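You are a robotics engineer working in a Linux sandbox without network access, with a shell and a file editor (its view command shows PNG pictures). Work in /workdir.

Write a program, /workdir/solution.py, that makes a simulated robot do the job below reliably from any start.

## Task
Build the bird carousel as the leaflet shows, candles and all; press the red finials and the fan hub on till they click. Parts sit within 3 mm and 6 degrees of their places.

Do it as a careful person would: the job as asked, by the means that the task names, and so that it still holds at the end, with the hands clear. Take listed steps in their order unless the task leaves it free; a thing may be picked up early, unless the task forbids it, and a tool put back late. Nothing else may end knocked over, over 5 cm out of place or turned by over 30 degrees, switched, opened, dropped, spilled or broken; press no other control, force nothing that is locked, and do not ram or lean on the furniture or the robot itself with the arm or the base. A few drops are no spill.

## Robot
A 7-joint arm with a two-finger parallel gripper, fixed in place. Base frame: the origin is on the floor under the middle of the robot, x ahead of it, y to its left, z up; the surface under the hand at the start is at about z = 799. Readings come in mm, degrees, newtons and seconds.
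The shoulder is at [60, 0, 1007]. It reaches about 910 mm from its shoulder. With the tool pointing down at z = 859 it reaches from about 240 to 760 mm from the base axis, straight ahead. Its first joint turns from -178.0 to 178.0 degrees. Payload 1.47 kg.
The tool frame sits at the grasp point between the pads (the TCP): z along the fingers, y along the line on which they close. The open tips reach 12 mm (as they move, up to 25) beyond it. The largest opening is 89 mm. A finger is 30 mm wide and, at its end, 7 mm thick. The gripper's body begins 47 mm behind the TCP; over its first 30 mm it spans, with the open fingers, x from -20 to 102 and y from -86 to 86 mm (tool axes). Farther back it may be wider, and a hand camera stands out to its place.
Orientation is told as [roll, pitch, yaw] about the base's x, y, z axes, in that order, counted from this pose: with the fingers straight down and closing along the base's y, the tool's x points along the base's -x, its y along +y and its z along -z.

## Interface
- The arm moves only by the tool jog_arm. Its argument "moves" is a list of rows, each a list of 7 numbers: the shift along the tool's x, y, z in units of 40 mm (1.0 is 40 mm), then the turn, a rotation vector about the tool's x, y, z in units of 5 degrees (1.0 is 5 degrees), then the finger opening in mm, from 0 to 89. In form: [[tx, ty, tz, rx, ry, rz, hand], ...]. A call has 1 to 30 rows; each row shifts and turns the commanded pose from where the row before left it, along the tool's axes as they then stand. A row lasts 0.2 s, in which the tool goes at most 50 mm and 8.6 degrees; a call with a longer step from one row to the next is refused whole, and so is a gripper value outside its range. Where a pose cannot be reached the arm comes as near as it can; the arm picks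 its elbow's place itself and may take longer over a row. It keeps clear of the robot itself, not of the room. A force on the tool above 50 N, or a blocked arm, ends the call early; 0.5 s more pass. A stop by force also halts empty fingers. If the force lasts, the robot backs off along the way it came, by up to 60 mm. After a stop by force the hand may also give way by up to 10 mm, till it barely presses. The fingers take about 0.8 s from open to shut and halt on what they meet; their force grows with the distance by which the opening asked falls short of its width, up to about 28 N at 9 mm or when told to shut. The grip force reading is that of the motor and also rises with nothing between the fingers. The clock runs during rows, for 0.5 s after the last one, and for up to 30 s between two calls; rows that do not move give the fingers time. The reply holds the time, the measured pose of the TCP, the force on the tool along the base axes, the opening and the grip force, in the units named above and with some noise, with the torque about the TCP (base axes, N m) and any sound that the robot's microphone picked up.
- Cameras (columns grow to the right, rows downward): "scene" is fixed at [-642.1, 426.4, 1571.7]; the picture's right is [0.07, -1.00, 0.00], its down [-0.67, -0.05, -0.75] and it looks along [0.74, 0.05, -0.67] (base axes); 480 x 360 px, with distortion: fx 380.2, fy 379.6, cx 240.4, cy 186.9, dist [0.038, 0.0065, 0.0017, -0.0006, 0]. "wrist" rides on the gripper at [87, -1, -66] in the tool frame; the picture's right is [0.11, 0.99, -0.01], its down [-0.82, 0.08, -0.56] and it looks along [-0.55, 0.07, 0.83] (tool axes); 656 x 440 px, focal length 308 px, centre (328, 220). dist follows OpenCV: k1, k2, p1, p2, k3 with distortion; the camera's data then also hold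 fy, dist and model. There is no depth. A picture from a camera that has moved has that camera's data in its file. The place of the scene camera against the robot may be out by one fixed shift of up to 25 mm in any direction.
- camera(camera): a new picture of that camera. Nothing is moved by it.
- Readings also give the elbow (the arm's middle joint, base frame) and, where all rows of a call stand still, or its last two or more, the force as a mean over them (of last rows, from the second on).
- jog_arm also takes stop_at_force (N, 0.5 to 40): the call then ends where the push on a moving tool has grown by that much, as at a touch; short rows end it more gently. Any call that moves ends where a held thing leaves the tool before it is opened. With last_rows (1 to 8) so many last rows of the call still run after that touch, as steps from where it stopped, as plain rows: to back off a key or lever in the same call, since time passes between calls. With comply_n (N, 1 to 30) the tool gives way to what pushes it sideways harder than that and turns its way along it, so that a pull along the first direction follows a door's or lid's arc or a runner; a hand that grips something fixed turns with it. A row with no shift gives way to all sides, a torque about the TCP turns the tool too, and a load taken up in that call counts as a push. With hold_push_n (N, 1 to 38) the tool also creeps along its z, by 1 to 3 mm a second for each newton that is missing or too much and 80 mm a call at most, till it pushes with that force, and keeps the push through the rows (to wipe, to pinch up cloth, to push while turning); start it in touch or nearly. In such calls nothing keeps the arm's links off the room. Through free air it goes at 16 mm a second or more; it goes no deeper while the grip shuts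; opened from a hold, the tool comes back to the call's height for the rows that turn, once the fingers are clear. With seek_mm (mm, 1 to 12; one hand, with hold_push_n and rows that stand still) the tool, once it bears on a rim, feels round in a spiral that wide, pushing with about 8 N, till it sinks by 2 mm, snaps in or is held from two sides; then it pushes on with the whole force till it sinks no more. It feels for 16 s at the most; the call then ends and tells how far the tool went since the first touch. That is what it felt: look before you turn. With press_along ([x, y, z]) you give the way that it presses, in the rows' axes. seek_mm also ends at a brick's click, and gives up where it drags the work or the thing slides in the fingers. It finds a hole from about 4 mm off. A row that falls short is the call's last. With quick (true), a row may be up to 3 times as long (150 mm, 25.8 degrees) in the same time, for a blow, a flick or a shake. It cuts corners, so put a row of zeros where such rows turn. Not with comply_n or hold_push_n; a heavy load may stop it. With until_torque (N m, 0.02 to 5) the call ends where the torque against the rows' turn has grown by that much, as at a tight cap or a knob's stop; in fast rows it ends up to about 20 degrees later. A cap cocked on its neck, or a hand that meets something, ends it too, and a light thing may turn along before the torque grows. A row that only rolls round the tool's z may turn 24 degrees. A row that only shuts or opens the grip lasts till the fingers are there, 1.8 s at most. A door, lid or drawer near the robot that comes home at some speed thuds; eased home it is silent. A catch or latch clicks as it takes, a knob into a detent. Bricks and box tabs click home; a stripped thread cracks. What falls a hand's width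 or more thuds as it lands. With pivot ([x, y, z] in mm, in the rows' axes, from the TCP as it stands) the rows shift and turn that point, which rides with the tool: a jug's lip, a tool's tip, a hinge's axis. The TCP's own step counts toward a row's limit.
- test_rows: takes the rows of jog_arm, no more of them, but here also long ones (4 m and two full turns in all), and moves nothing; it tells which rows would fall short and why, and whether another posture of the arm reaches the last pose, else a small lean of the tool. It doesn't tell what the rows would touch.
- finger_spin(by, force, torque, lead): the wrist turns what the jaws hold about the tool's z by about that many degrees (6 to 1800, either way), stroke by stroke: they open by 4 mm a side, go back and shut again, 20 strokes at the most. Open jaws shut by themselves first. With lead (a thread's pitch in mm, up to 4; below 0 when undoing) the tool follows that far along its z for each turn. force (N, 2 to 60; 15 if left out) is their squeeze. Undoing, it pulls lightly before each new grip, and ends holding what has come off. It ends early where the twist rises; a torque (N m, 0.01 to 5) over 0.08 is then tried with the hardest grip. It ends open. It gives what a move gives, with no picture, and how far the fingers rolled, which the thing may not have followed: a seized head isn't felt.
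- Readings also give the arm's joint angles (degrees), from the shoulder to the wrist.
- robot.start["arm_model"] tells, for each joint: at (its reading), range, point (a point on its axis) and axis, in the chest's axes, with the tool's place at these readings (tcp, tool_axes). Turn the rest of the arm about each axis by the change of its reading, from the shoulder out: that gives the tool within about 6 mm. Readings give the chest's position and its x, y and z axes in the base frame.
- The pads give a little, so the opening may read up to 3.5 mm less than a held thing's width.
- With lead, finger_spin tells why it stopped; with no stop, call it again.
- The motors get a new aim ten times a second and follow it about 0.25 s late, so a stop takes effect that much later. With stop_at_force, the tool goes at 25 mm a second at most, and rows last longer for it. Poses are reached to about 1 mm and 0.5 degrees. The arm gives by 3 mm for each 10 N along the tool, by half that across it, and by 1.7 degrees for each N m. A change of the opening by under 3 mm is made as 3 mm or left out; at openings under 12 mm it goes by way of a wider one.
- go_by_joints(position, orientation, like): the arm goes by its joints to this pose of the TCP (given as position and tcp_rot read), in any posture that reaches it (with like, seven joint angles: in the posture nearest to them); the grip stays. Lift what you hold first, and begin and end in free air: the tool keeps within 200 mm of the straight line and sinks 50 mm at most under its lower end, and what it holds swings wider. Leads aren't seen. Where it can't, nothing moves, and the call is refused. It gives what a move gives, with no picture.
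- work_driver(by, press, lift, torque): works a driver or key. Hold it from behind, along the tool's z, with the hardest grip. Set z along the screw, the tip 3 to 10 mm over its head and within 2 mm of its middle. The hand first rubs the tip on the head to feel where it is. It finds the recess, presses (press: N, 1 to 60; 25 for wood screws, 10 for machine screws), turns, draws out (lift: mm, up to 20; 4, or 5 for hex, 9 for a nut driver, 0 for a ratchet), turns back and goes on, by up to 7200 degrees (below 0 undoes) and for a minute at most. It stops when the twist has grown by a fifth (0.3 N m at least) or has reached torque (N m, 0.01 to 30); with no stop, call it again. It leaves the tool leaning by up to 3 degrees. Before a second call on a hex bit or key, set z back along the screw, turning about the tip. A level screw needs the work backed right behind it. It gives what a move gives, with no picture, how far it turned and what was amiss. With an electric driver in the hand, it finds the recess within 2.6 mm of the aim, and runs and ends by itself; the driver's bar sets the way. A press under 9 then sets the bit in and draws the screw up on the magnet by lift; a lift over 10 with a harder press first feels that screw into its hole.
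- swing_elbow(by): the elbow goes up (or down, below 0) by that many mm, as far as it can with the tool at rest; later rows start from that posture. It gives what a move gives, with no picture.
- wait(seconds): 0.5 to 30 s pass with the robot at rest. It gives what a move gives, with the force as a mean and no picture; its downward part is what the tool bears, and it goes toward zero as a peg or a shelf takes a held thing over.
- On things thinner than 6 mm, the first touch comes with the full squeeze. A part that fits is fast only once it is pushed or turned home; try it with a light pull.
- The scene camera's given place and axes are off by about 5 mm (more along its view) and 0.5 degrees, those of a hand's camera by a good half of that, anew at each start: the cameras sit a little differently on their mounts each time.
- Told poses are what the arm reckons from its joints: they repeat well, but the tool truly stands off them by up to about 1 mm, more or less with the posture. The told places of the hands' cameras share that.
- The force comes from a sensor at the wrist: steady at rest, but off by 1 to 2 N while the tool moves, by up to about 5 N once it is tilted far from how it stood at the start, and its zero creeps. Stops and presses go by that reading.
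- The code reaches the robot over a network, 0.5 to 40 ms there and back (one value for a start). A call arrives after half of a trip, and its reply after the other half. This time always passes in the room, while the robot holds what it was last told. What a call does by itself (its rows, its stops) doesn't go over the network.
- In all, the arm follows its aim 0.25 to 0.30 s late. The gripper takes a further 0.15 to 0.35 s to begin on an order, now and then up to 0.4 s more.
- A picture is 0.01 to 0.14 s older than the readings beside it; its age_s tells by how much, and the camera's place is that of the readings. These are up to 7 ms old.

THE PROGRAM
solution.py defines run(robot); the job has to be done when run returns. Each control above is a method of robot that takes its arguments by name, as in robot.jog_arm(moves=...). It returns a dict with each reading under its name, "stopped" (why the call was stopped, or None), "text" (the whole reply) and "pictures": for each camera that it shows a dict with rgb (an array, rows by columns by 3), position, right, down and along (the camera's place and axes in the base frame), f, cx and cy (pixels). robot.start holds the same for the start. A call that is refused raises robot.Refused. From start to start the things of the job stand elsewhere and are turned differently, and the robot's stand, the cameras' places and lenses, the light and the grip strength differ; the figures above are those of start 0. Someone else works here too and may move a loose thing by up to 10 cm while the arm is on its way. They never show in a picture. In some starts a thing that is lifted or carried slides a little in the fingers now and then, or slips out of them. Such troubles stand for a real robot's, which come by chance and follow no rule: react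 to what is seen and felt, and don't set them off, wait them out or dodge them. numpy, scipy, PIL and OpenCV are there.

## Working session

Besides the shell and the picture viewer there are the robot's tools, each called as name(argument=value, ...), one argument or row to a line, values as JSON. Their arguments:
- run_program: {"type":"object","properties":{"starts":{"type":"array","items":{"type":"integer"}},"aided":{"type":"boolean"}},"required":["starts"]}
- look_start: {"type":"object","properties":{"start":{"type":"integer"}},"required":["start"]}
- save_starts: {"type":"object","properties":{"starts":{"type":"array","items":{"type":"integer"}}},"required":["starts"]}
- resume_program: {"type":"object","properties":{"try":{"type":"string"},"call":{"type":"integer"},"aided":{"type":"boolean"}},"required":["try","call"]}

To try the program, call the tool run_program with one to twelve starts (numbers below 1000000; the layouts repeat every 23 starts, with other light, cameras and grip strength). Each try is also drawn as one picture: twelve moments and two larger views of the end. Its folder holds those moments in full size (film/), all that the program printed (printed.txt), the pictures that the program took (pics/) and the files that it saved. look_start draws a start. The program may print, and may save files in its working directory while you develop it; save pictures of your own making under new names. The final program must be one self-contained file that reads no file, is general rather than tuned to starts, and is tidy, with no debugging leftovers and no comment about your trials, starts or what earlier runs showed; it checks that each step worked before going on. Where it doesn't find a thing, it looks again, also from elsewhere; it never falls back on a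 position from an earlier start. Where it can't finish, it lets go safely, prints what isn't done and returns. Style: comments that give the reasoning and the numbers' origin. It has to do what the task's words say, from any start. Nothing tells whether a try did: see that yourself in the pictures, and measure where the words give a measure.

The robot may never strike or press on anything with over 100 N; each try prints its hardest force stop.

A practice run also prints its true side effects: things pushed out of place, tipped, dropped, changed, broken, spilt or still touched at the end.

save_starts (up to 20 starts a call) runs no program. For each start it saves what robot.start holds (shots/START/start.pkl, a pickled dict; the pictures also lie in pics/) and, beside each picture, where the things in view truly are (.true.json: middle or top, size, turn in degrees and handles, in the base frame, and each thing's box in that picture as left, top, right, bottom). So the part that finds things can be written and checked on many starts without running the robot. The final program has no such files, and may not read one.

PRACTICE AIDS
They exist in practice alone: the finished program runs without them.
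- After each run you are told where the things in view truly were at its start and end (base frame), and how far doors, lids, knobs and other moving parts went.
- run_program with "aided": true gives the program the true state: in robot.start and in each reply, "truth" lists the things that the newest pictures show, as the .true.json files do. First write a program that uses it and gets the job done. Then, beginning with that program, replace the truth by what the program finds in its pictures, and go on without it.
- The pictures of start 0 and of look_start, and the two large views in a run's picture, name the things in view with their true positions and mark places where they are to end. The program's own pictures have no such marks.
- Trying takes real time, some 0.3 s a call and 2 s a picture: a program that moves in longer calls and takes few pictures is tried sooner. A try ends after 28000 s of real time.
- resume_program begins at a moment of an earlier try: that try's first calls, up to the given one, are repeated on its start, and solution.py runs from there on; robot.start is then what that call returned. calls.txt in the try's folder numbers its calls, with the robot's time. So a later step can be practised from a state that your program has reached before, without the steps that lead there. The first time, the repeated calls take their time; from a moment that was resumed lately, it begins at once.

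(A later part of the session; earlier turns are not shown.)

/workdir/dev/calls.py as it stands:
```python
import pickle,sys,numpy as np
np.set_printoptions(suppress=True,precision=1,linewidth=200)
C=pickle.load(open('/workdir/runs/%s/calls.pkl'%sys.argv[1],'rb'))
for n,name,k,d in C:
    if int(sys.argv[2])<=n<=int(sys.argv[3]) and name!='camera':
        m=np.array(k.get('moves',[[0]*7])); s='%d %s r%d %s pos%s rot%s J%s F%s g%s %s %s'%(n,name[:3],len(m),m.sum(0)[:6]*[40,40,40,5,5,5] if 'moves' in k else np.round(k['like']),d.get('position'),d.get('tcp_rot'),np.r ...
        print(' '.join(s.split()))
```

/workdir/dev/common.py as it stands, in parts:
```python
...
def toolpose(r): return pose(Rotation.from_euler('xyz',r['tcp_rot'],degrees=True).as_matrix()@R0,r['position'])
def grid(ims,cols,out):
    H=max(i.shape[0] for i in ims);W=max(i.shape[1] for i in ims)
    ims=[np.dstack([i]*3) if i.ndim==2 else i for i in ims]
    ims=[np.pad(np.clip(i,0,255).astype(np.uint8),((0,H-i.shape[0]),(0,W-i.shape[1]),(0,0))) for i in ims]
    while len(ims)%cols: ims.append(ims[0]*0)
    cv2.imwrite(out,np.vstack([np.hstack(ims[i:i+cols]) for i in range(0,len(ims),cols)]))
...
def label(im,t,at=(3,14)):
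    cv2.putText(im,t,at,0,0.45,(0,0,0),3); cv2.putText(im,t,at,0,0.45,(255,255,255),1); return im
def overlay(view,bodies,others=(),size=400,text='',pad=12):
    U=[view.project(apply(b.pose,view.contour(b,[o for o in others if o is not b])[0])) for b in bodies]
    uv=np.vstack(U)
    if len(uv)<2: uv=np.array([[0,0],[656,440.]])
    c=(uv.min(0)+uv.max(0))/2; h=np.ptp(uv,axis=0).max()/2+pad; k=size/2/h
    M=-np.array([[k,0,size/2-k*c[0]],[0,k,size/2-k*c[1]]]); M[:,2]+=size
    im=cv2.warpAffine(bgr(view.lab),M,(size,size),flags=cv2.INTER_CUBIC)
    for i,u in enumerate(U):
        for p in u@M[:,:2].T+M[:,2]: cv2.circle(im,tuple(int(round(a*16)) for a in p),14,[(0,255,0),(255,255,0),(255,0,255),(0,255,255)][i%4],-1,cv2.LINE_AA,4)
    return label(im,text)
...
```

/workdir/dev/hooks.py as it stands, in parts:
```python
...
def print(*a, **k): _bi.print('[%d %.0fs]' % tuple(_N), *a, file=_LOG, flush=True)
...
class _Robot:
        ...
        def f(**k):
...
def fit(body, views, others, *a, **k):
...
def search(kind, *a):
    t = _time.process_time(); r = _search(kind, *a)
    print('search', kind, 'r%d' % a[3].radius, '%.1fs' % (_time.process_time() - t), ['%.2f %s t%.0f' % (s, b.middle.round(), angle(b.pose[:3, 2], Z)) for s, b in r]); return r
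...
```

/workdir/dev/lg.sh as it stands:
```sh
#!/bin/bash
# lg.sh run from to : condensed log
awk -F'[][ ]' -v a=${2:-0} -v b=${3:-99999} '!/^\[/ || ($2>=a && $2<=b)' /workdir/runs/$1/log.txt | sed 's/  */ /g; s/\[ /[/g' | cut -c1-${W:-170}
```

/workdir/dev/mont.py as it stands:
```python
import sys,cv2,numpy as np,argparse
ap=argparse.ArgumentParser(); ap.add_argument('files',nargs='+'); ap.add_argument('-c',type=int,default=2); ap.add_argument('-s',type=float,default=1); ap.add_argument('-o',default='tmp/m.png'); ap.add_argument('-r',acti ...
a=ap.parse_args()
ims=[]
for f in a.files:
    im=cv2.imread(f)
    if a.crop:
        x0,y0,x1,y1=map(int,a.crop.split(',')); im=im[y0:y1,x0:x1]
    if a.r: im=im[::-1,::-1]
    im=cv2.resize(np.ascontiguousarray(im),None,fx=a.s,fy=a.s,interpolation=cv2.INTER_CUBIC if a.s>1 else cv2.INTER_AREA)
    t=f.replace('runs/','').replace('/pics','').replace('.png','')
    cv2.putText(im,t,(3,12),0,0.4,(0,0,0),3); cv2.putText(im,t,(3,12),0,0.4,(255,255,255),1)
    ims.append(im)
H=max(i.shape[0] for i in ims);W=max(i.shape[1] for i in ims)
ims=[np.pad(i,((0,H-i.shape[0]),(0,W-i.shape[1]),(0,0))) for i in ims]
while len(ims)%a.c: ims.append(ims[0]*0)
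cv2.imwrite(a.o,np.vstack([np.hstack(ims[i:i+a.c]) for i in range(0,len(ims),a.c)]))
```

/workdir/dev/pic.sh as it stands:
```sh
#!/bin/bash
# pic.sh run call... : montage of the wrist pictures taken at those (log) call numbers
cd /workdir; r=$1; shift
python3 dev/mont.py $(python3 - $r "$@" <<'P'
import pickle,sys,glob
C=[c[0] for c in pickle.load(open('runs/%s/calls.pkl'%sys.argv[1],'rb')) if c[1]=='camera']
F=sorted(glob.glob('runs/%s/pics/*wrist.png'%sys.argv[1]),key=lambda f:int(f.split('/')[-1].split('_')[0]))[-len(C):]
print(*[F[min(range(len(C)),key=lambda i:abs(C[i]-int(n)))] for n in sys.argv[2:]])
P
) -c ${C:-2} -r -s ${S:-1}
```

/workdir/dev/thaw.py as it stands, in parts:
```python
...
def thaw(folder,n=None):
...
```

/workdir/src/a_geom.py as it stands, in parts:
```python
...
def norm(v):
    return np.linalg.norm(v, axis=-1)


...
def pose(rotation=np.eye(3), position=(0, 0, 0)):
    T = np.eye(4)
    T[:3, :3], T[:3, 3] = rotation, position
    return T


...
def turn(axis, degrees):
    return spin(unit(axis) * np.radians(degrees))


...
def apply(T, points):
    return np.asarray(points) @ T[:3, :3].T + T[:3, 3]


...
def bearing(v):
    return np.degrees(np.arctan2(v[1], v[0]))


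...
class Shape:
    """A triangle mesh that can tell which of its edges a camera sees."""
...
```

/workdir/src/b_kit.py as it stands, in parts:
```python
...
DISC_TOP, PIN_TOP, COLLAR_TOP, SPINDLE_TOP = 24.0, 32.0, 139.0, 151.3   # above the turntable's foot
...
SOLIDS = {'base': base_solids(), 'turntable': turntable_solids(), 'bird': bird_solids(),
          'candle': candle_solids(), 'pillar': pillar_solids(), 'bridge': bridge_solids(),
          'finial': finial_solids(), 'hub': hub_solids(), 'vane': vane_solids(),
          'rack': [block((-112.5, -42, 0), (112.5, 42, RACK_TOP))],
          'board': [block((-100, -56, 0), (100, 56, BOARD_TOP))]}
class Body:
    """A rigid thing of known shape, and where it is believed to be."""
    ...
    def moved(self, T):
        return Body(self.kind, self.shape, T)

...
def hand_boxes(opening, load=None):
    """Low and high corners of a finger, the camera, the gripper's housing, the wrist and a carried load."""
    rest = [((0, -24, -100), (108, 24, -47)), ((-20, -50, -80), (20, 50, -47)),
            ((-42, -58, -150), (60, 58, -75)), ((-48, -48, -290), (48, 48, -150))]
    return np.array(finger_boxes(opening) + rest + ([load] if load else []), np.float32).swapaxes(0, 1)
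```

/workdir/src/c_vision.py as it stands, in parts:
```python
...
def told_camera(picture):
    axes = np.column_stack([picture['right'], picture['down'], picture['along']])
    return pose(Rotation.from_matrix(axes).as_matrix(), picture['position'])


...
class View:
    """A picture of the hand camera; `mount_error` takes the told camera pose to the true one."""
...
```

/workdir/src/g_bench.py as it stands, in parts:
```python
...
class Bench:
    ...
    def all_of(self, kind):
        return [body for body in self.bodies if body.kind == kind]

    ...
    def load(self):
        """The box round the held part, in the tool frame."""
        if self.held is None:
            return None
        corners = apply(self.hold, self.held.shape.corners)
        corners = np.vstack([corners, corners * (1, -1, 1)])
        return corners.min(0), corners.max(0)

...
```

View /workdir/tmp/m.png

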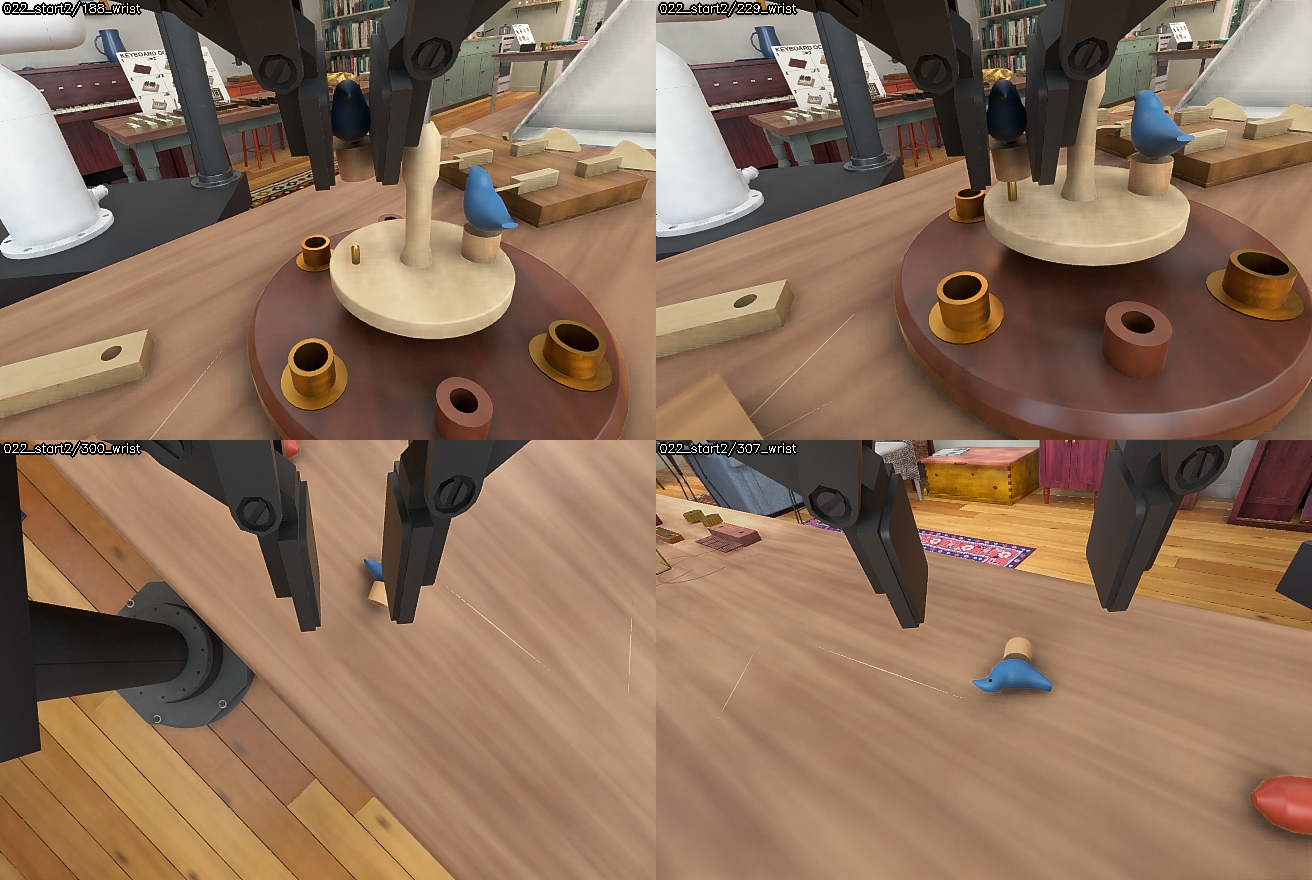

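```bash
cd /workdir && cat > tmp/t.py <<'EOF'
exec(open('/workdir/dev/thaw.py').read())
np.set_printoptions(precision=1)
import re
for s in (0,1,2,4,7,10):
  C={n:d for n,name,k,d in pickle.load(open(f'runs/022_start{s}/calls.pkl','rb')) if name!='camera'}
  ns=sorted(int(g.split('snap')[-1][:-4]) for g in glob.glob(f'runs/022_start{s}/snap*.pkl'))
  for l in open(f'runs/022_start{s}/log.txt'):
    if re.search(r'lower bird [0-2] ',l):
        n=int(l[1:].split()[0]); b=thaw(f'022_start{s}',max(k for k in ns if k<n)); t=b.all_of('turntable')[0]; T=toolpose(C[n])
        lo,hi=hand_boxes(C[n]['finger_gap']); q=apply(inv(T),t.points); q[:,1]=abs(q[:,1])
        box=[np.max(np.maximum(l_-q,q-h),1).min() for l_,h in zip(lo,hi)]
        print(s,n,' '.join(l.split('after')[1].split()),'tip',apply(inv(T)@t.pose,SPINDLE_TOP*b.scale*Z),np.array(box))
EOF
python3 tmp/t.py; grep -h "lower" runs/022_start*/log.txt | grep -v " bird" | awk '{k=$4; a[k]++; if($5>0) f[k]++} END{for(k in a) print k,a[k],f[k]}'; grep -h -B30 "lower [a-z]* 1 " runs/022_start*/log.txt | grep "lower" | sed 's/  */ /g' | head -30
```

```text
0 114 [ 0.21 0.17 -0.42] entry 7.5 False tip [-61.3 -25.9 -62.5] [ 3.9  4.   6.2 13.5 31.6 19.2 15.1 87.1]
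0 143 [ 0.54 0.19 -0.01] entry 7.5 False tip [-62.4 -26.9 -61.9] [ 3.4  4.3  7.4 14.6 32.3 19.7 16.2 87.8]
1 107 [0.05 0.5 0.07] entry 8.6 False tip [-70.  -31.7 -78.8] [ 3.6  5.3  5.3 11.3 28.1 17.9 14.7 70.2]
1 134 [0.37 0.07 0.15] entry 8.6 False tip [ 70.6  32.1 -75.4] [ 5.5  7.   6.8 13.3  3.9 19.7  5.4 74.3]
2 140 [-0.27 -0.31 0.22] entry 7.8 False tip [-62.6 -27.  -67.1] [ 3.8  4.1  6.2 13.4 31.2 18.9 14.2 82.2]
2 166 [ 0.16 -0.03 9.05] entry 7.8 True tip [-58.6 -28.2 -60.7] [ 5.8  3.8  6.3 13.  30.3 18.  13.9 88.4]
2 171 [ 0.03 -0.37 9. ] entry 7.8 True tip [-57.7 -28.7 -61.3] [ 6.2  4.1  6.1 12.5 30.  17.4 13.4 87.8]
2 175 [ 0.88 -0.32 9.15] entry 7.8 True tip [-59.1 -26.5 -60.9] [ 5.4  4.2  6.3 13.6 30.9 18.2 13.9 88.2]
2 330 [-0.54 0.55 0.07] entry 7.8 False tip [-61.1 -27.8 -69.3] [ 3.2  3.   4.  11.  28.8 16.4 12.4 79.8]
4 132 [-0.24 -0.15 10.99] entry 8.6 True tip [-62.2 -30.1 -73.3] [ 7.2  4.9  3.5 10.5 29.3 17.4 12.2 75.9]
4 137 [ 0.16 -0.52 11.1 ] entry 8.6 True tip [-65.7 -31.4 -71.1] [ 7.5  5.8  5.6 12.6 31.6 19.3 15.5 78.1]
4 141 [ 0.64 -0.19 10.41] entry 8.6 True tip [-64.2 -29.5 -73.2] [ 6.5  5.   5.2 12.  30.8 17.7 14.1 76.1]
4 184 [ 0.14 -0.49 0.06] entry 8.6 False tip [-67.3  31.  -79. ] [ 4.3  5.5  4.5 10.6 28.3 17.6 12.6 70.2]
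7 133 [-0.01 -0.76 0.28] entry 7.5 False tip [-60.2 -26.8 -62.2] [ 4.   3.6  6.2 12.7 31.3 18.  14.4 87.4]
7 158 [-0.25 0.13 -0.05] entry 7.5 False tip [-59.8 -28.3 -64.1] [ 2.9  3.7  5.1 12.5 30.  17.7 13.4 85.5]
10 103 [ 0.41 -0.61 0.06] entry 7.7 True tip [-62.2 -29.4 -67.8] [ 2.3  3.7  5.2 12.7 29.9 18.1 14.1 81.9]
10 127 [-0.31 -0.08 -0.09] entry 7.7 False tip [-56.9 -28.  -65.3] [ 5.8  3.3  2.5  9.7 28.1 15.2 11.8 84.4]
finial 13 1
vane 45 14
pillar 12 
hub 6 
turntable 6 
candle 24 
bridge 14 2
[473 744s] lower finial 0 [0. 0.] before [-0.03 -0.02 11.16] after [-0.09 0.86 7.88] entry 8.4 True
[479 751s] lower finial 1 [0. 0.] before [ 0.3 0.23 10.83] after [0.32 0.9 0.63] entry 8.4 False
[698 957s] lower vane 0 [0. 0.] before [-0.06 0.22 16.04] after [ 0.34 0.42 13.14] entry 12.8 True
[704 962s] lower vane 1 [0. 0.] before [ 0.81 -0.27 15.71] after [ 0.91 -0.27 13.31] entry 12.8 True
[166 258s] lower bird 0 [0. 0.] before [-0.14 0.27 10.95] after [ 0.16 -0.03 9.05] entry 7.8 True
[171 263s] lower bird 1 [0. 0.] before [-0.12 -0.17 10.97] after [ 0.03 -0.37 9. ] entry 7.8 True
[132 223s] lower bird 0 [0. 0.] before [-0.17 0.1 11.43] after [-0.24 -0.15 10.99] entry 8.6 True
[137 228s] lower bird 1 [0. 0.] before [ 0.06 -0.32 11.6 ] after [ 0.16 -0.52 11.1 ] entry 8.6 True
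[374 575s] lower bridge 0 [0. 0.] before [ 0.15 -0.41 23.69] after [-0.11 -0.35 8.83] entry 20.7 True
[380 584s] lower bridge 1 [0. 0.] before [ 0.36 -0.14 25.1 ] after [ 0.56 0.26 -1. ] entry 20.7 False
[384 590s] lower bridge 0 [0. 0.] before [-0.18 0.47 25.06] after [ 0.08 0.73 20.8 ] entry 21.5 True
[389 598s] lower bridge 1 [0. 0.] before [ 0.06 0.08 23.5 ] after [0.7 0.32 0.87] entry 21.5 False
[701 1048s] lower vane 0 [0. 0.] before [ 0.47 0.51 17.25] after [ 0.67 0.51 13.75] entry 14.3 True
[706 1053s] lower vane 1 [0. 0.] before [ 0.17 0.3 15.99] after [ 0.25 -0.13 13.48] entry 14.3 True
[783 1154s] lower vane 0 [0. 0.] before [ 1.47 0.76 17.29] after [ 0.65 1.19 17.27] entry 14.3 True
[789 1162s] lower vane 1 [0. 0.] before [ 0.79 0.46 17.01] after [0.59 0.66 1.45] entry 14.3 False
```

```bash
cd /workdir && cat > dev/held.py <<'EOF'
# held.py run call... : zoomed crops round the fingers
exec(open('/workdir/dev/common.py').read())
I=[]
for a in sys.argv[1:]:
    if 'start' in a:
        run=a; C=[c[0] for c in pickle.load(open('runs/%s/calls.pkl'%run,'rb')) if c[1]=='camera']
        F=sorted(glob.glob('runs/%s/pics/*wrist.png'%run),key=lambda f:int(f.split('/')[-1].split('_')[0]))[-len(C):]; continue
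    i=min(range(len(C)),key=lambda i:abs(C[i]-int(a))); im=cv2.imread(F[i])[::-1,::-1]
    I.append(label(cv2.resize(im[40:240,260:420],None,fx=2,fy=2,interpolation=cv2.INTER_CUBIC),'%s %d'%(run,C[i])))
grid(I,4,'tmp/m.png')
EOF
python3 dev/held.py 022_start2 128 137 155 162 022_start4 119 128 134 166; W=150 dev/lg.sh 022_start4 110 165 | grep -E "took|lower|held|seated" | awk '!(/held/ && s[$1]++)'
```

```text
[120 206s] took bird gap 17.9 width 18.1 off [0.07 -0.18 -0.2 ]
[122 208s] refit_held bird m 0.68 d [-0.56 -0.66 -0.28] r [0.07 -0.59 -0.01] -> [200.76 399.32 854.81] z[0.02 -0. 1. ] yaw -152.9
[129 218s] refit_held bird m 0.59 d [-0.48 -0.63 -0.08] r [0.1 -0.59 0.02] -> [304.55 325.99 898.54] z[-0. -0.01 1. ] yaw -54.8
[132 223s] lower bird 0 [0. 0.] before [-0.17 0.1 11.43] after [-0.24 -0.15 10.99] entry 8.6 True
[134 224s] refit_held bird m 0.58 d [-0.49 -0.6 -0.24] r [-0.07 -0.47 0.11] -> [304.05 326.23 867.32] z[0.01 0.01 1. ] yaw -54.8
[137 228s] lower bird 1 [0. 0.] before [0.06 -0.32 11.6 ] after [0.16 -0.52 11.1 ] entry 8.6 True
[141 232s] lower bird 2 [1. 0.] before [0.97 -0.11 11.74] after [0.64 -0.19 10.41] entry 8.6 True
[146 237s] lower bird 3 [0.5 0.87] before [0.49 0.97 11.57] after [0.59 0.77 10.17] entry 8.6 True
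[149 240s] lower bird 4 [-0.5 0.87] before [-0.55 0.91 11.68] after [-0.32 0.83 9.78] entry 8.6 True
[153 245s] lower bird 5 [-1. 0.] before [-1.14 -0.07 11.76] after [-1.06 -0.19 9.65] entry 8.6 True
[157 250s] lower bird 6 [-0.5 -0.87] before [-0.18 -0.88 11.98] after [-0.08 -1.08 0.38] entry 8.6 False
[161 255s] seated bird [-0.36 -0.25 0.25] [0.01 -0.21 -0.65]
```

View /workdir/tmp/m.png

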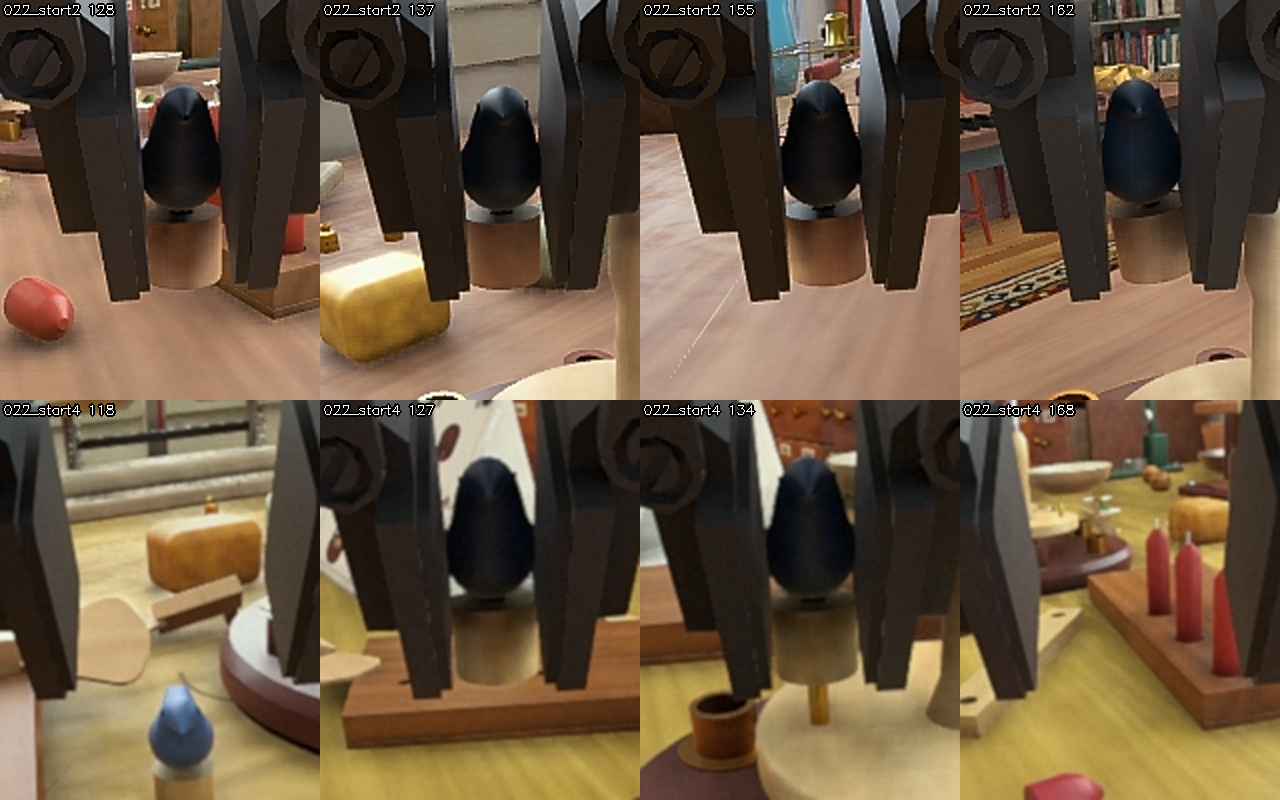

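```bash
cd /workdir && W=150 dev/lg.sh 022_start0 | grep -E "(seated|lower|took|INSPECT) bird|refit bird"; echo; W=170 dev/lg.sh 022_start2 660 | grep -E "TROUBLE|took|lower|seated vane|search|INSPECT vane|heard|SNAP" | cut -c1-130; for s in 0 1 4 10; do grep INSPECT runs/022_start$s/log.txt | awk '{printf "%s:%s%s ", substr($4,1,3), substr($5,1,1), substr($6,1,1)} END{print ""}'; done
```

```text
[98 138s] refit bird m 0.70 d [0.3 0.24 0.25] r [-0.18 -0.37 -0.14] -> [496.36 -47.06 799.22] z[-0.01 0. 1. ] yaw -31.5
[100 143s] took bird gap 15.6 width 15.7 off [-0.51 -0.17 -0.06]
[114 162s] lower bird 0 [0. 0.] before [0.09 -0.18 11.12] after [0.21 0.17 -0.42] entry 7.5 False
[118 167s] refit bird m 0.50 d [0.13 -0. 0.07] r [-0.14 0.18 0.78] -> [264.17 302.74 838.78] z[0.01 -0. 1. ] yaw 164.1
[118 167s] seated bird [-0.08 0.02 0.07] [0.19 -0.13 0.78]
[127 180s] refit bird m 0.64 d [0.16 0.02 0.09] r [0.34 -0.38 -0.22] -> [594.1 48.95 799.09] z[-0. -0. 1.] yaw 48.3
[129 185s] took bird gap 15.6 width 15.7 off [0.5 0.07 0.14]
[143 202s] lower bird 0 [0. 0.] before [0.04 0.09 10.79] after [0.54 0.19 -0.01] entry 7.5 False
[147 206s] refit bird m 0.66 d [0.53 0.24 -0.31] r [-0.1 -0.04 4.3 ] -> [246.79 252.22 838.56] z[-0. 0. 1.] yaw -18.1
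[147 206s] seated bird [0.43 0.36 -0.31] [-0.08 -0.08 4.3 ]
[729 1092s] refit bird m 0.52 d [-1.19 0.11 0.05] r [-0.01 -0.49 -7.45] -> [265.6 302.24 838.89] z[-0. 0.01 1. ] yaw 150.7
[729 1092s] seated bird [0.94 0.39 0.13] [0.01 0.28 -6.67]
[729 1092s] INSPECT bird True False
[729 1092s] refit bird m 0.51 d [0.58 0.16 -0.06] r [0.01 0.19 1.09] -> [246.85 252.65 838.6 ] z[0. 0.01 1. ] yaw -17.2
[729 1092s] seated bird [0.85 0.69 -0.37] [-0.13 0.1 5.39]
[729 1092s] INSPECT bird True True

[670 1001s] lower hub 0 [0. 0.] before [-0.27 -0.13 15.59] after [0.58 0.38 0.89] entry 11.9 False
[675 1005s] TEXT jog_arm heard: snap
[679 1010s] SNAP
[687 1021s] search vane r30 1.3s ['0.78 [23. 579. 810.] t131']
[694 1057s] TROUBLE the hand met something on its way to a vane
[694 1057s] SNAP
[704 1070s] search vane r30 1.3s ['0.77 [23. 579. 810.] t130']
[712 1107s] took vane gap 5.7 width 5.4 off [-0.23 0.36 -0.81]
[714 1109s] SNAP
[738 1147s] search vane r60 1.8s ['0.81 [499. 41. 810.] t130']
[738 1147s] SNAP
[750 1161s] search vane r30 1.8s ['0.81 [500. 41. 810.] t130']
[758 1198s] took vane gap 5.7 width 5.4 off [-0.16 0.15 1.06]
[760 1200s] SNAP
[781 1228s] search vane r60 1.9s ['0.70 [506. 60. 811.] t169']
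[781 1228s] SNAP
[793 1242s] search vane r30 1.8s ['0.78 [506. 62. 803.] t11']
[801 1255s] took vane gap 9.6 width 9.4 off [-0.41 -0.1 0.65]
[812 1271s] lower vane 0 [0. 0.] before [-0.19 0.05 16.65] after [0.41 -0.27 0.46] entry 12.9 False
[828 1292s] TROUBLE a vane did not stay in its place
[828 1292s] SNAP
[842 1306s] search vane r120 3.7s ['0.82 [403. 318. 824.] t164']
[842 1306s] SNAP
[856 1324s] search vane r30 2.7s ['0.79 [405. 317. 815.] t16']
[864 1339s] took vane gap 9.6 width 9.4 off [-0.79 0.27 -0.42]
[885 1369s] lower vane 0 [0. 0.] before [-0.13 -0.26 16.29] after [-0.33 -0.06 1.09] entry 12.9 False
[889 1374s] seated vane [-0.01 -0.07 -0.15] [-2.11 1.08 0.21]
[889 1374s] SNAP
[898 1386s] took vane gap 9.6 width 9.4 off [-0.22 0.08 0.44]
[910 1402s] lower vane 0 [0. 0.] before [-0.25 0.17 16.09] after [-0.05 0.57 0.79] entry 12.9 False
[914 1406s] seated vane [0.4 -0.36 0.05] [1.12 2.54 0.05]
[914 1406s] SNAP
[922 1418s] took vane gap 9.6 width 9.4 off [1.12 -0.22 0.58]
[934 1434s] lower vane 0 [0. 0.] before [0.23 0.3 16.26] after [0.33 0.4 1.06] entry 12.9 False
[938 1439s] seated vane [0.4 0.27 0.07] [-0.43 2.71 -0.01]
[938 1439s] SNAP
[946 1452s] took vane gap 9.6 width 9.4 off [-0.25 0.75 -0.74]
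[959 1471s] lower vane 0 [0. 0.] before [-0.34 0.14 15.7 ] after [-0.34 0.24 0.2 ] entry 12.9 False
[963 1475s] seated vane [0.51 -0.32 0.24] [-0.13 2.66 0.4 ]
[963 1475s] SNAP
[971 1487s] took vane gap 9.9 width 9.4 off [0.77 0.87 -0.35]
[985 1517s] lower vane 0 [0. 0.] before [-0. 0.01 15.86] after [-0.31 -0.32 0.86] entry 12.9 False
[989 1521s] seated vane [0.6 0.1 0.34] [-0.12 2.53 0.18]
[989 1521s] SNAP
[997 1534s] took vane gap 9.6 width 9.4 off [-0.56 0.23 0.49]
[1010 1553s] lower vane 0 [0. 0.] before [0.12 -0.14 16.1 ] after [-0.28 0.26 1.4 ] entry 12.9 False
[1015 1558s] seated vane [0.29 0.41 0.2 ] [-0.43 4.51 0.84]
[1027 1570s] seated vane [-0.01 -0.07 -0.15] [-2.11 1.08 0.21]
[1027 1570s] INSPECT vane False True
[1027 1570s] seated vane [0.28 -0.11 0.55] [1.47 2.76 0.32]
[1027 1570s] INSPECT vane True True
[1027 1570s] seated vane [0.16 0.3 0.74] [0.13 2.79 0.71]
[1027 1570s] INSPECT vane True True
[1027 1570s] seated vane [-0.03 -0.28 0.56] [-0.23 3.42 0.54]
[1027 1570s] INSPECT vane True True
[1027 1570s] seated vane [0.4 0.28 0.52] [-0.53 3.16 0.3 ]
[1027 1570s] INSPECT vane True True
[1027 1570s] seated vane [0.42 0.21 0.71] [-0.1 3.78 0.38]
[1027 1570s] INSPECT vane True True
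[1027 1570s] SNAP
tur:TT bir:TF bir:TT can:TT can:TT can:TT can:TT pil:TT pil:TT bri:TT fin:TT fin:TT hub:TT van:TT van:TT van:TT van:TT van:TT van:TT 
tur:TT bir:TT bir:TT can:TT can:TT can:TT can:TT pil:TT pil:TT bri:TT fin:TT fin:TT hub:TT van:TT van:TT van:TT van:TT van:TT van:TT 
tur:TT bir:TT bir:TT can:TT can:TT can:TT can:TT pil:TT pil:TT bri:TT fin:TT fin:TT hub:TT van:FT van:TT van:TT van:TF van:TT van:TF 
tur:TT bir:TF bir:TF can:TT can:TT can:TT can:TT pil:TT pil:TT bri:TT fin:TT fin:TT hub:TT van:TT van:TT van:TT van:TT van:TT van:TT 
```

```bash
cd /workdir && W=210 dev/lg.sh 022_start2 793 817 | grep -v "refit base" | awk '!(/held/ && s[$1]++)'; python3 dev/calls.py 022_start2 809 816;  C=3 S=0.7 dev/pic.sh 022_start2 809 816 881 889 906 914
```

```text
[793 1242s] search vane r30 1.8s ['0.78 [506. 62. 803.] t11']
[793 1242s] PLAN 0.1s seat grasp [15.02 0. 31.73] z[0. 0. -1.] yaw 180.0 w 9.4 costs 1.4 0.3 0.0 lean 11 0 open 18 [3. 10. 0. 130. 18. 38. 2.] [53. 7. 0. 103. 0. 70. -129.]
[799 1250s] refit vane m 0.74 d [-0.12 -0.22 -0.11] r [0.14 -0.06 0.2 ] -> [540.85 53.96 800.8 ] z[-0.04 -0.2 0.98] yaw 167.0
[799 1250s] confirm vane m 0.73 d [-0.04 0. -0.01] r [-0.06 0.08 -0.02] -> [540.8 53.95 800.75] z[-0.04 -0.2 0.98] yaw 167.0
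[801 1255s] took vane gap 9.6 width 9.4 off [-0.41 -0.1 0.65]
[803 1257s] refit_held vane m 0.54 d [0.3 -0.06 0.23] r [0.02 0.21 -0.11] -> [541.54 54.21 846.2 ] z[-0.04 -0.2 0.98] yaw 166.8
[810 1265s] refit_held vane m 0.52 d [0.38 0.05 0.22] r [-0.02 0.09 0.06] -> [350.22 408.22 1017.83] z[-0. -0. 1.] yaw 1.9
[810 1265s] refit hub m 0.89 d [-0.41 -0.07 0.04] r [0.04 -0.19 0.06] -> [334.85 407.45 952.49] z[-0. -0. 1.] yaw 2.2
[810 1265s] confirm hub m 0.93 d [-0.09 0.02 -0.1 ] r [0.03 -0.07 0.02] -> [334.77 407.48 952.38] z[-0. -0. 1.] yaw 2.2
[810 1265s] refit hub m 0.89 d [0. 0. 0.01] r [0.02 -0.08 0.01] -> [334.87 407.46 952.5 ] z[-0. -0. 1.] yaw 2.2
[810 1265s] confirm hub m 0.93 d [-0.09 0.01 -0.11] r [0.01 -0.02 0.02] -> [334.78 407.48 952.39] z[-0. -0. 1.] yaw 2.2
[812 1271s] lower vane 0 [0. 0.] before [-0.19 0.05 16.65] after [0.41 -0.27 0.46] entry 12.9 False
[813 1272s] short 0.4549835248534464 False
[816 1276s] refit hub m 0.89 d [-0.02 0.03 -0.05] r [0.01 -0.08 0.01] -> [335.02 407.82 952.5 ] z[-0. -0. 1.] yaw 2.3
[816 1276s] refit vane m 0.16 d [0.6 0.33 -2.44] r [-0.43 4.11 0.95] -> [351.02 408.13 970.15] z[0.07 0.01 1. ] yaw 3.2
[816 1276s] refit vane m 0.20 d [0.23 0.84 -0.55] r [-1.54 3.33 3.65] -> [350.78 406.93 971.6 ] z[0.05 0.03 1. ] yaw 5.9
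809 jog r4 [ -0. -70. 25. 0. 0. -0.] pos[365.7, 408.6, 1049.1] rot[0.0, -0.1, 2.0] J[ 49. 6. 4. 96. -0. 78. -128.] F[0.7, -0.5, 0.3] g9.6
811 jog r5 [-0.2 -0.4 31.7 -0. -0.2 -0.2] pos[365.9, 408.7, 1017.9] rot[0.0, -0.1, 2.5] J[ 49. 6. 5. 101. -1. 73. -129.] F[0.9, -1.0, 0.6] g9.6
812 jog r14 [ 0.1 -0. 16.7 0. -0. -0. ] pos[366.5, 408.3, 1001.7] rot[0.1, -0.1, 2.5] J[ 49. 7. 5. 103. -1. 70. -129.] F[1.0, -0.4, 1.5] g9.6
813 jog r1 [-0.5 -0.2 -1.2 -0. 0.1 -0.2] pos[366.5, 408.3, 1001.7] rot[0.0, -0.1, 2.5] J[ 49. 7. 5. 103. -1. 70. -129.] F[1.0, -0.4, 1.4] g9.6
814 jog r3 [ 0. 0. 0. -0. 0. 0.] pos[366.5, 408.3, 1001.7] rot[0.1, -0.1, 2.5] J[ 49. 7. 5. 103. -1. 70. -129.] F[0.9, -0.4, 0.8] g17.7
815 jog r8 [ -0. 0. -65. -0. 0. 0.] pos[366.7, 408.0, 1067.3] rot[0.1, -0.1, 2.5] J[ 48. 6. 5. 93. -1. 81. -129.] F[0.9, -0.8, 0.5] g17.7
```

View /workdir/tmp/m.png

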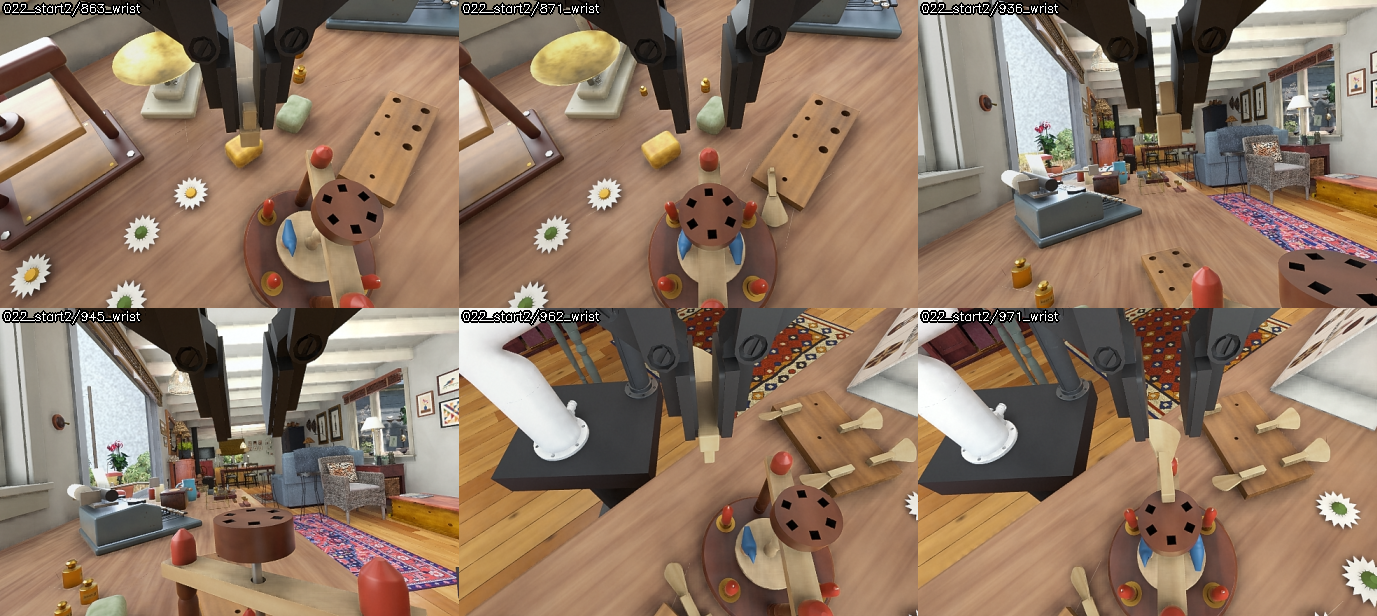

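```bash
cd /workdir && cat >> dev/thaw.py <<'EOF'
def run_views(run,b):
    """call number -> lazy View"""
    C=pickle.load(open('/workdir/runs/%s/calls.pkl'%run,'rb')); cams=[c[0] for c in C if c[1]=='camera']
    F=sorted(glob.glob('/workdir/runs/%s/pics/*wrist.png'%run),key=lambda f:int(f.split('/')[-1].split('_')[0]))[-len(cams):]
    def get(n):
        f=F[cams.index(n)]; p=json.load(open(f[:-4]+'.json')); p=p.get('camera',p) if isinstance(p.get('camera'),dict) else p; p['rgb']=cv2.imread(f)[...,::-1]
        gap=([89]+[c[3]['finger_gap'] for c in C if c[0]<n and 'finger_gap' in c[3]])[-1]
        return View(p,told_camera(p)@inv(b.arm.mount),gap,b.mount_error)
    return cams,get
EOF
cat > tmp/t.py <<'EOF'
exec(open('/workdir/dev/thaw.py').read())
b=thaw('022_start0',147); cams,get=run_views('022_start0',b); out=''
for n in cams:
    if n<118: continue
    v=get(n); 
    if norm(v.eye-b.base.middle)>300: continue
    r=[]
    for bird in b.all_of('bird'):
        best=max((fit(bird.moved(bird.pose@turn(Z,a)),[v],b.all_of('turntable'),(1,1,.3,.3,.3,6),bird.pose) for a in (-16,-8,0,8)),key=lambda x:x[1]); r.append('%.0f(%.0f)'%(bearing(best[0][:3,0]),best[1]*100) if best[1]>.45 else '-')
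    if r!=['-','-']: out+='%d:%s  '%(n,','.join(r))
print(out)
EOF
python3 tmp/t.py; grep -E "lower|snap" runs/022_start0/log.txt | awk '{printf "%s%s%s ", $1,$4,$5}'
```

```text
118:148(67),-  138:148(70),-  140:148(71),-  147:149(70),-18(69)  162:149(65),-18(75)  164:-,-19(72)  171:149(68),-18(64)  187:150(57),-17(72)  197:-,-18(64)  212:149(69),-19(68)  214:-,-17(68)  220:150(70),-19(63)  238:-,-17(78)  240:149(74),-19(73)  248:148(69),-20(69)  264:148(67),-17(69)  266:148(64),-  274:148(58),-18(54)  290:149(65),-17(58)  292:149(65),-  300:148(56),-20(52)  330:148(52),-18(72)  335:159(45),-  337:-,-19(64)  469:-,-17(71)  475:-,-18(75)  505:-,-19(67)  536:149(72),-  563:149(64),-  565:148(67),-  569:148(66),-13(60)  636:149(68),-19(60)  644:149(63),-18(59)  661:147(68),-18(69)  667:148(71),-18(72)  684:149(70),-  707:-,-19(73)  717:-,-18(63)  
[88turntable0 [114bird0 [143bird0 [167candle0 [193candle0 [216candle0 [244candle0 [270pillar0 [296pillar0 [322bridge0 [326bridge0 [473finial0 [479finial1 [484jog_armheard: [509finial0 [515jog_armheard: [539hub0 [543jog_armheard: [579vane0 [615vane0 [640vane0 [663vane0 [686vane0 [711vane0 
```

```bash
cd /workdir && W=190 dev/lg.sh 022_start0 92 118 | grep -v "refit base" | awk '!(/held/ && s[$1]++)' | grep -E "PLAN|held|took"; python3 dev/calls.py 022_start0 99 117 | cut -c1-170; python3 dev/held.py 022_start0 102 109 111 118 131 138 140 147
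```

```text
[92 124s] PLAN 3.4s seat grasp [22.42 0. 33.72] z[-0.5 0. -0.87] yaw 0.0 w 15.7 costs 3.0 0.5 1.2 lean 30 30 open 18 [-12. 30. 0. 99. 10. 80. 15.] [74. -11. 0. 148. -40. 52. -60.]
[92 124s] PLAN 3.3s seat grasp [22.42 0. 33.72] z[-0.5 0. -0.87] yaw 0.0 w 15.7 costs 3.0 0.6 1.2 lean 30 30 open 18 [14. 45. 0. 73. -17. 87. -30.] [74. -11. 0. 148. -40. 52. -60.]
[100 143s] took bird gap 15.6 width 15.7 off [-0.51 -0.17 -0.06]
[102 145s] refit_held bird m 0.61 d [0.22 0.07 0.11] r [-0.11 0.41 -0.02] -> [496.52 -47.86 843.77] z[-0.01 0. 1. ] yaw -31.0
[111 156s] refit_held bird m 0.44 d [0.14 -0.4 0.07] r [0.03 0.02 -0.04] -> [264.71 301.49 881.07] z[-0.01 0. 1. ] yaw 161.7
[118 167s] PLAN 3.4s seat grasp [22.42 0. 33.72] z[-0.5 0. -0.87] yaw 0.0 w 15.7 costs 3.0 0.6 1.5 lean 30 30 open 18 [14. 45. 0. 73. -17. 87. -30.] [34. -6. 0. 141. 25. 67. 36.]
99 jog r13 [-0.4 -0.2 64.6 0.1 0.4 0.1] pos[515.0, -58.3, 833.4] rot[-0.2, -29.8, 149.0] J[-14. 29. 2. 99. 9. 80. 16.] F[0.4, -0.2, 0.1] g34.0
100 jog r3 [ 0. 0. 0. 0. -0. 0.] pos[515.0, -58.3, 833.4] rot[-0.2, -29.8, 149.0] J[-14. 29. 2. 99. 9. 80. 16.] F[0.5, -0.1, 0.0] g15.6
101 jog r7 [-22.2 -0. -39.1 0. -0. 0. ] pos[515.3, -58.7, 878.2] rot[-0.2, -29.7, 149.0] J[-14. 26. 2. 96. 9. 86. 16.] F[0.6, -0.3, -0.1] g15.6
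103 jog r5 [-49.9 -0.1 -87.8 -0.1 -0.1 -0.4] pos[515.1, -58.7, 979.1] rot[-0.2, -29.8, 149.0] J[-14. 22. 2. 86. 9. 100. 18.] F[0.7, -0.3, -0.2] g15.6
104 go_ r1 [ 33. 7. 1. 107. -12. 84. -26.] pos[448.3, 196.8, 972.1] rot[2.5, -21.0, -117.2] J[ 31. 7. 3. 107. -13. 84. -26.] F[0.1, -0.1, -0.4] g15.2
105 jog r1 [-0. 0. -0. -0. 0. -0.] pos[448.3, 198.0, 972.0] rot[2.5, -21.0, -117.2] J[ 31. 7. 3. 107. -13. 84. -26.] F[0.3, -0.1, -0.3] g15.2
106 go_ r1 [ 78. -7. 0. 126. -33. 68. -69.] pos[253.9, 380.4, 978.9] rot[0.1, -30.5, -18.5] J[ 76. -7. 2. 126. -33. 68. -69.] F[0.3, -0.2, -0.5] g15.2
107 jog r1 [-0. -0. 0. -0. 0. -0.] pos[254.4, 380.2, 978.8] rot[0.1, -30.5, -18.7] J[ 75. -7. 2. 126. -33. 68. -69.] F[0.0, -0.1, -0.4] g15.2
108 jog r3 [21.6 -0.4 36.7 0. 0.1 -0.2] pos[254.4, 379.0, 936.8] rot[0.0, -30.5, -18.3] J[ 74. -4. 2. 130. -35. 62. -66.] F[0.3, -0.3, -0.5] g15.2
110 jog r4 [ 0. -70. 25. 0. 0. -0.] pos[243.9, 308.8, 915.1] rot[0.0, -30.5, -18.3] J[ 73. -16. 2. 146. -36. 58. -65.] F[0.2, -0.1, -0.5] g15.2
112 jog r5 [15.5 0.3 27.2 -0.2 0.6 0.1] pos[244.2, 309.3, 883.7] rot[0.2, -29.8, -18.5] J[ 72. -12. 2. 148. -38. 53. -62.] F[0.3, -0.2, -0.5] g15.2
113 jog r2 [-0. 0. 0. -0.5 -0.3 0.3] pos[244.3, 309.4, 883.9] rot[0.5, -30.2, -18.6] J[ 72. -12. 2. 148. -38. 53. -61.] F[0.1, -0.2, -0.4] g15.2
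114 jog r10 [ 5.6 -0.2 9.6 0. 0. -0. ] pos[244.4, 309.5, 872.4] rot[1.0, -30.1, -18.9] J[ 72. -11. 2. 149. -40. 50. -59.] F[0.3, 0.4, 1.1] g15.2
115 jog r1 [-0. 0.3 0.2 -0.1 0. 0. ] pos[244.4, 309.5, 872.3] rot[0.9, -30.1, -18.8] J[ 72. -11. 2. 149. -40. 51. -59.] F[0.3, -0.3, -0.3] g15.2
116 jog r3 [ 0. -0. 0. 0. -0. 0.] pos[244.4, 309.5, 872.3] rot[0.9, -30.1, -18.8] J[ 72. -11. 2. 149. -40. 51. -59.] F[0.2, -0.2, -0.3] g23.6
117 jog r8 [ 0. 0. -65. 0. -0. 0.] pos[212.6, 319.1, 928.0] rot[0.9, -30.1, -18.8] J[ 75. -17. 6. 144. -32. 62. -63.] F[0.1, -0.1, -0.5] g23.6
```

View /workdir/tmp/m.png

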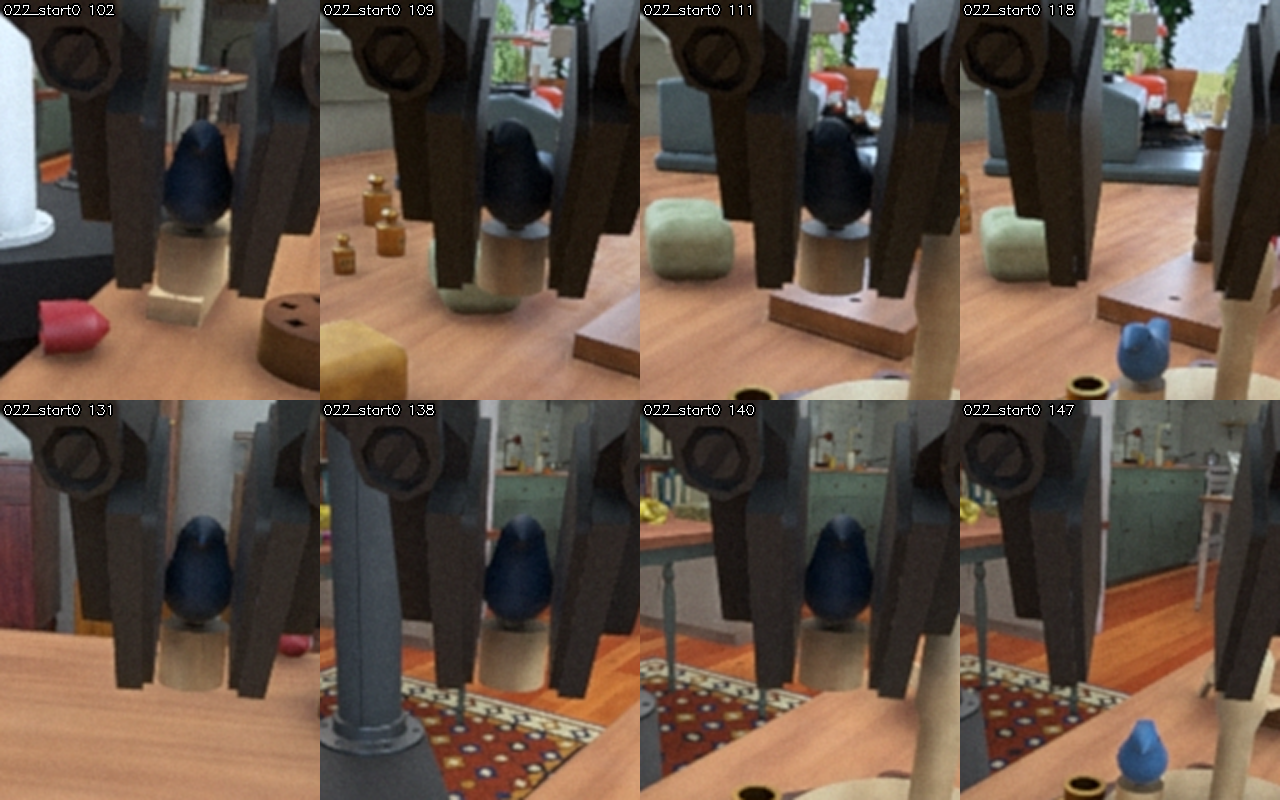

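```bash
cd /workdir; for s in 0 1 4; do echo "== $s"; grep -E "(refit|confirm) (hub|turntable)|snap$|lower (hub|vane|bird|bridge)" runs/022_start$s/log.txt | awk '/lower|snap/{printf "%s<%s> ",$1,$4; next} {k=substr($4,1,1); if(l[k]=="" || (l[k]-$NF)^2>0.5) printf "%s%s=%s ",$1,k,$NF; l[k]=$NF} END{print ""}'; done; grep -h "push" runs/022_start1/log.txt | sed 's/  */ /g' | tail -8
```

```text
== 0
[71t=-1.2 [92t=161.6 [114<bird> [118t=163.3 [140t=162.1 [143<bird> [147t=157.6 [322<bridge> [326<bridge> [450h=30.9 [484<jog_arm> [515<jog_arm> [536t=156.6 [539<hub> [543<jog_arm> [547t=159.9 [547h=96.1 [579<vane> [615<vane> [640<vane> [663<vane> [686<vane> [711<vane> [729t=157.4 [729h=94.5 
== 1
[69t=11.4 [87t=136.1 [107<bird> [134<bird> [315<bridge> [318<bridge> [377<jog_arm> [405<jog_arm> [418h=36.3 [429t=129.9 [429t=129.0 [433<hub> [439<jog_arm> [443t=130.9 [443h=-52.7 [480<vane> [520<vane> [544<vane> [568<vane> [593<vane> [621<vane> [638t=137.0 
== 4
[56t=2.9 [81t=125.2 [132<bird> [134t=124.3 [137<bird> [141<bird> [146<bird> [149<bird> [153<bird> [157<bird> [161t=123.4 [184<bird> [188t=118.4 [192t=120.0 [372t=123.4 [374<bridge> [380<bridge> [384<bridge> [389<bridge> [418<jog_arm> [451<jog_arm> [464h=35.2 [482t=119.5 [484<hub> [490<jog_arm> [494t=121.5 [494h=120.0 [575<vane> [579h=128.5 [614h=127.4 [616<vane> [701<vane> [706<vane> [710<vane> [713<vane> [717<vane> [722<vane> [727<vane> [731<vane> [735<vane> [738<vane> [742h=131.4 [749h=128.3 [783<vane> [789<vane> [816<vane> [841<vane> [858t=132.0 [858h=123.7 
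[439 640s] push [-0.2 -0.2 -2.2] [ 0.7 0.6 17.2] 3
[569 828s] push [0. 0.4 0. ] [1.4 0.6 4.6] 3
[570 829s] push [ 0.6 -0.2 -0.4] [1.3 0.6 6.8] 3
[594 866s] push [ 0.1 -0.3 -0.1] [0.2 1.2 3.1] 3
[595 866s] push [ 0. 0.7 -0.1] [-0.1 0.9 6.1] 3
[596 867s] push [-0.3 0.3 -0.3] [-0.1 1.1 9.2] 3
[597 868s] push [ 0.1 0.3 -0.2] [-1. 1.1 11.2] 3
[598 869s] push [ 0.1 0.5 -0.3] [-1.3 0.1 14.8] 3
```

```bash
cd /workdir && cat > tmp/t.py <<'EOF'
exec(open('/workdir/dev/thaw.py').read())
I=[]
for run,snap,ns,yaw in (('022_start4',81,(81,127,129),129),('022_start0',92,(92,109,111),164)):
    b=thaw(run,snap); cams,get=run_views(run,b); t=b.all_of('turntable')[0]
    for n in ns:
        v=get(n); true=t.moved(t.pose@turn(Z,yaw-bearing(t.pose[:3,0])))
        pins=[Body('p',Shape(SOLIDS['turntable'][3:]+SOLIDS['turntable'][1:2],b.scale),true.pose)]
        I.append(overlay(v,pins,size=440,text='%s %d'%(run,n),pad=2))
grid(I,3,'tmp/m.png')
EOF
sed -i 's/,14,\[(0,255,0)/,8,[(0,255,0)/' dev/common.py; python3 tmp/t.py
```

```text
(no output)
```

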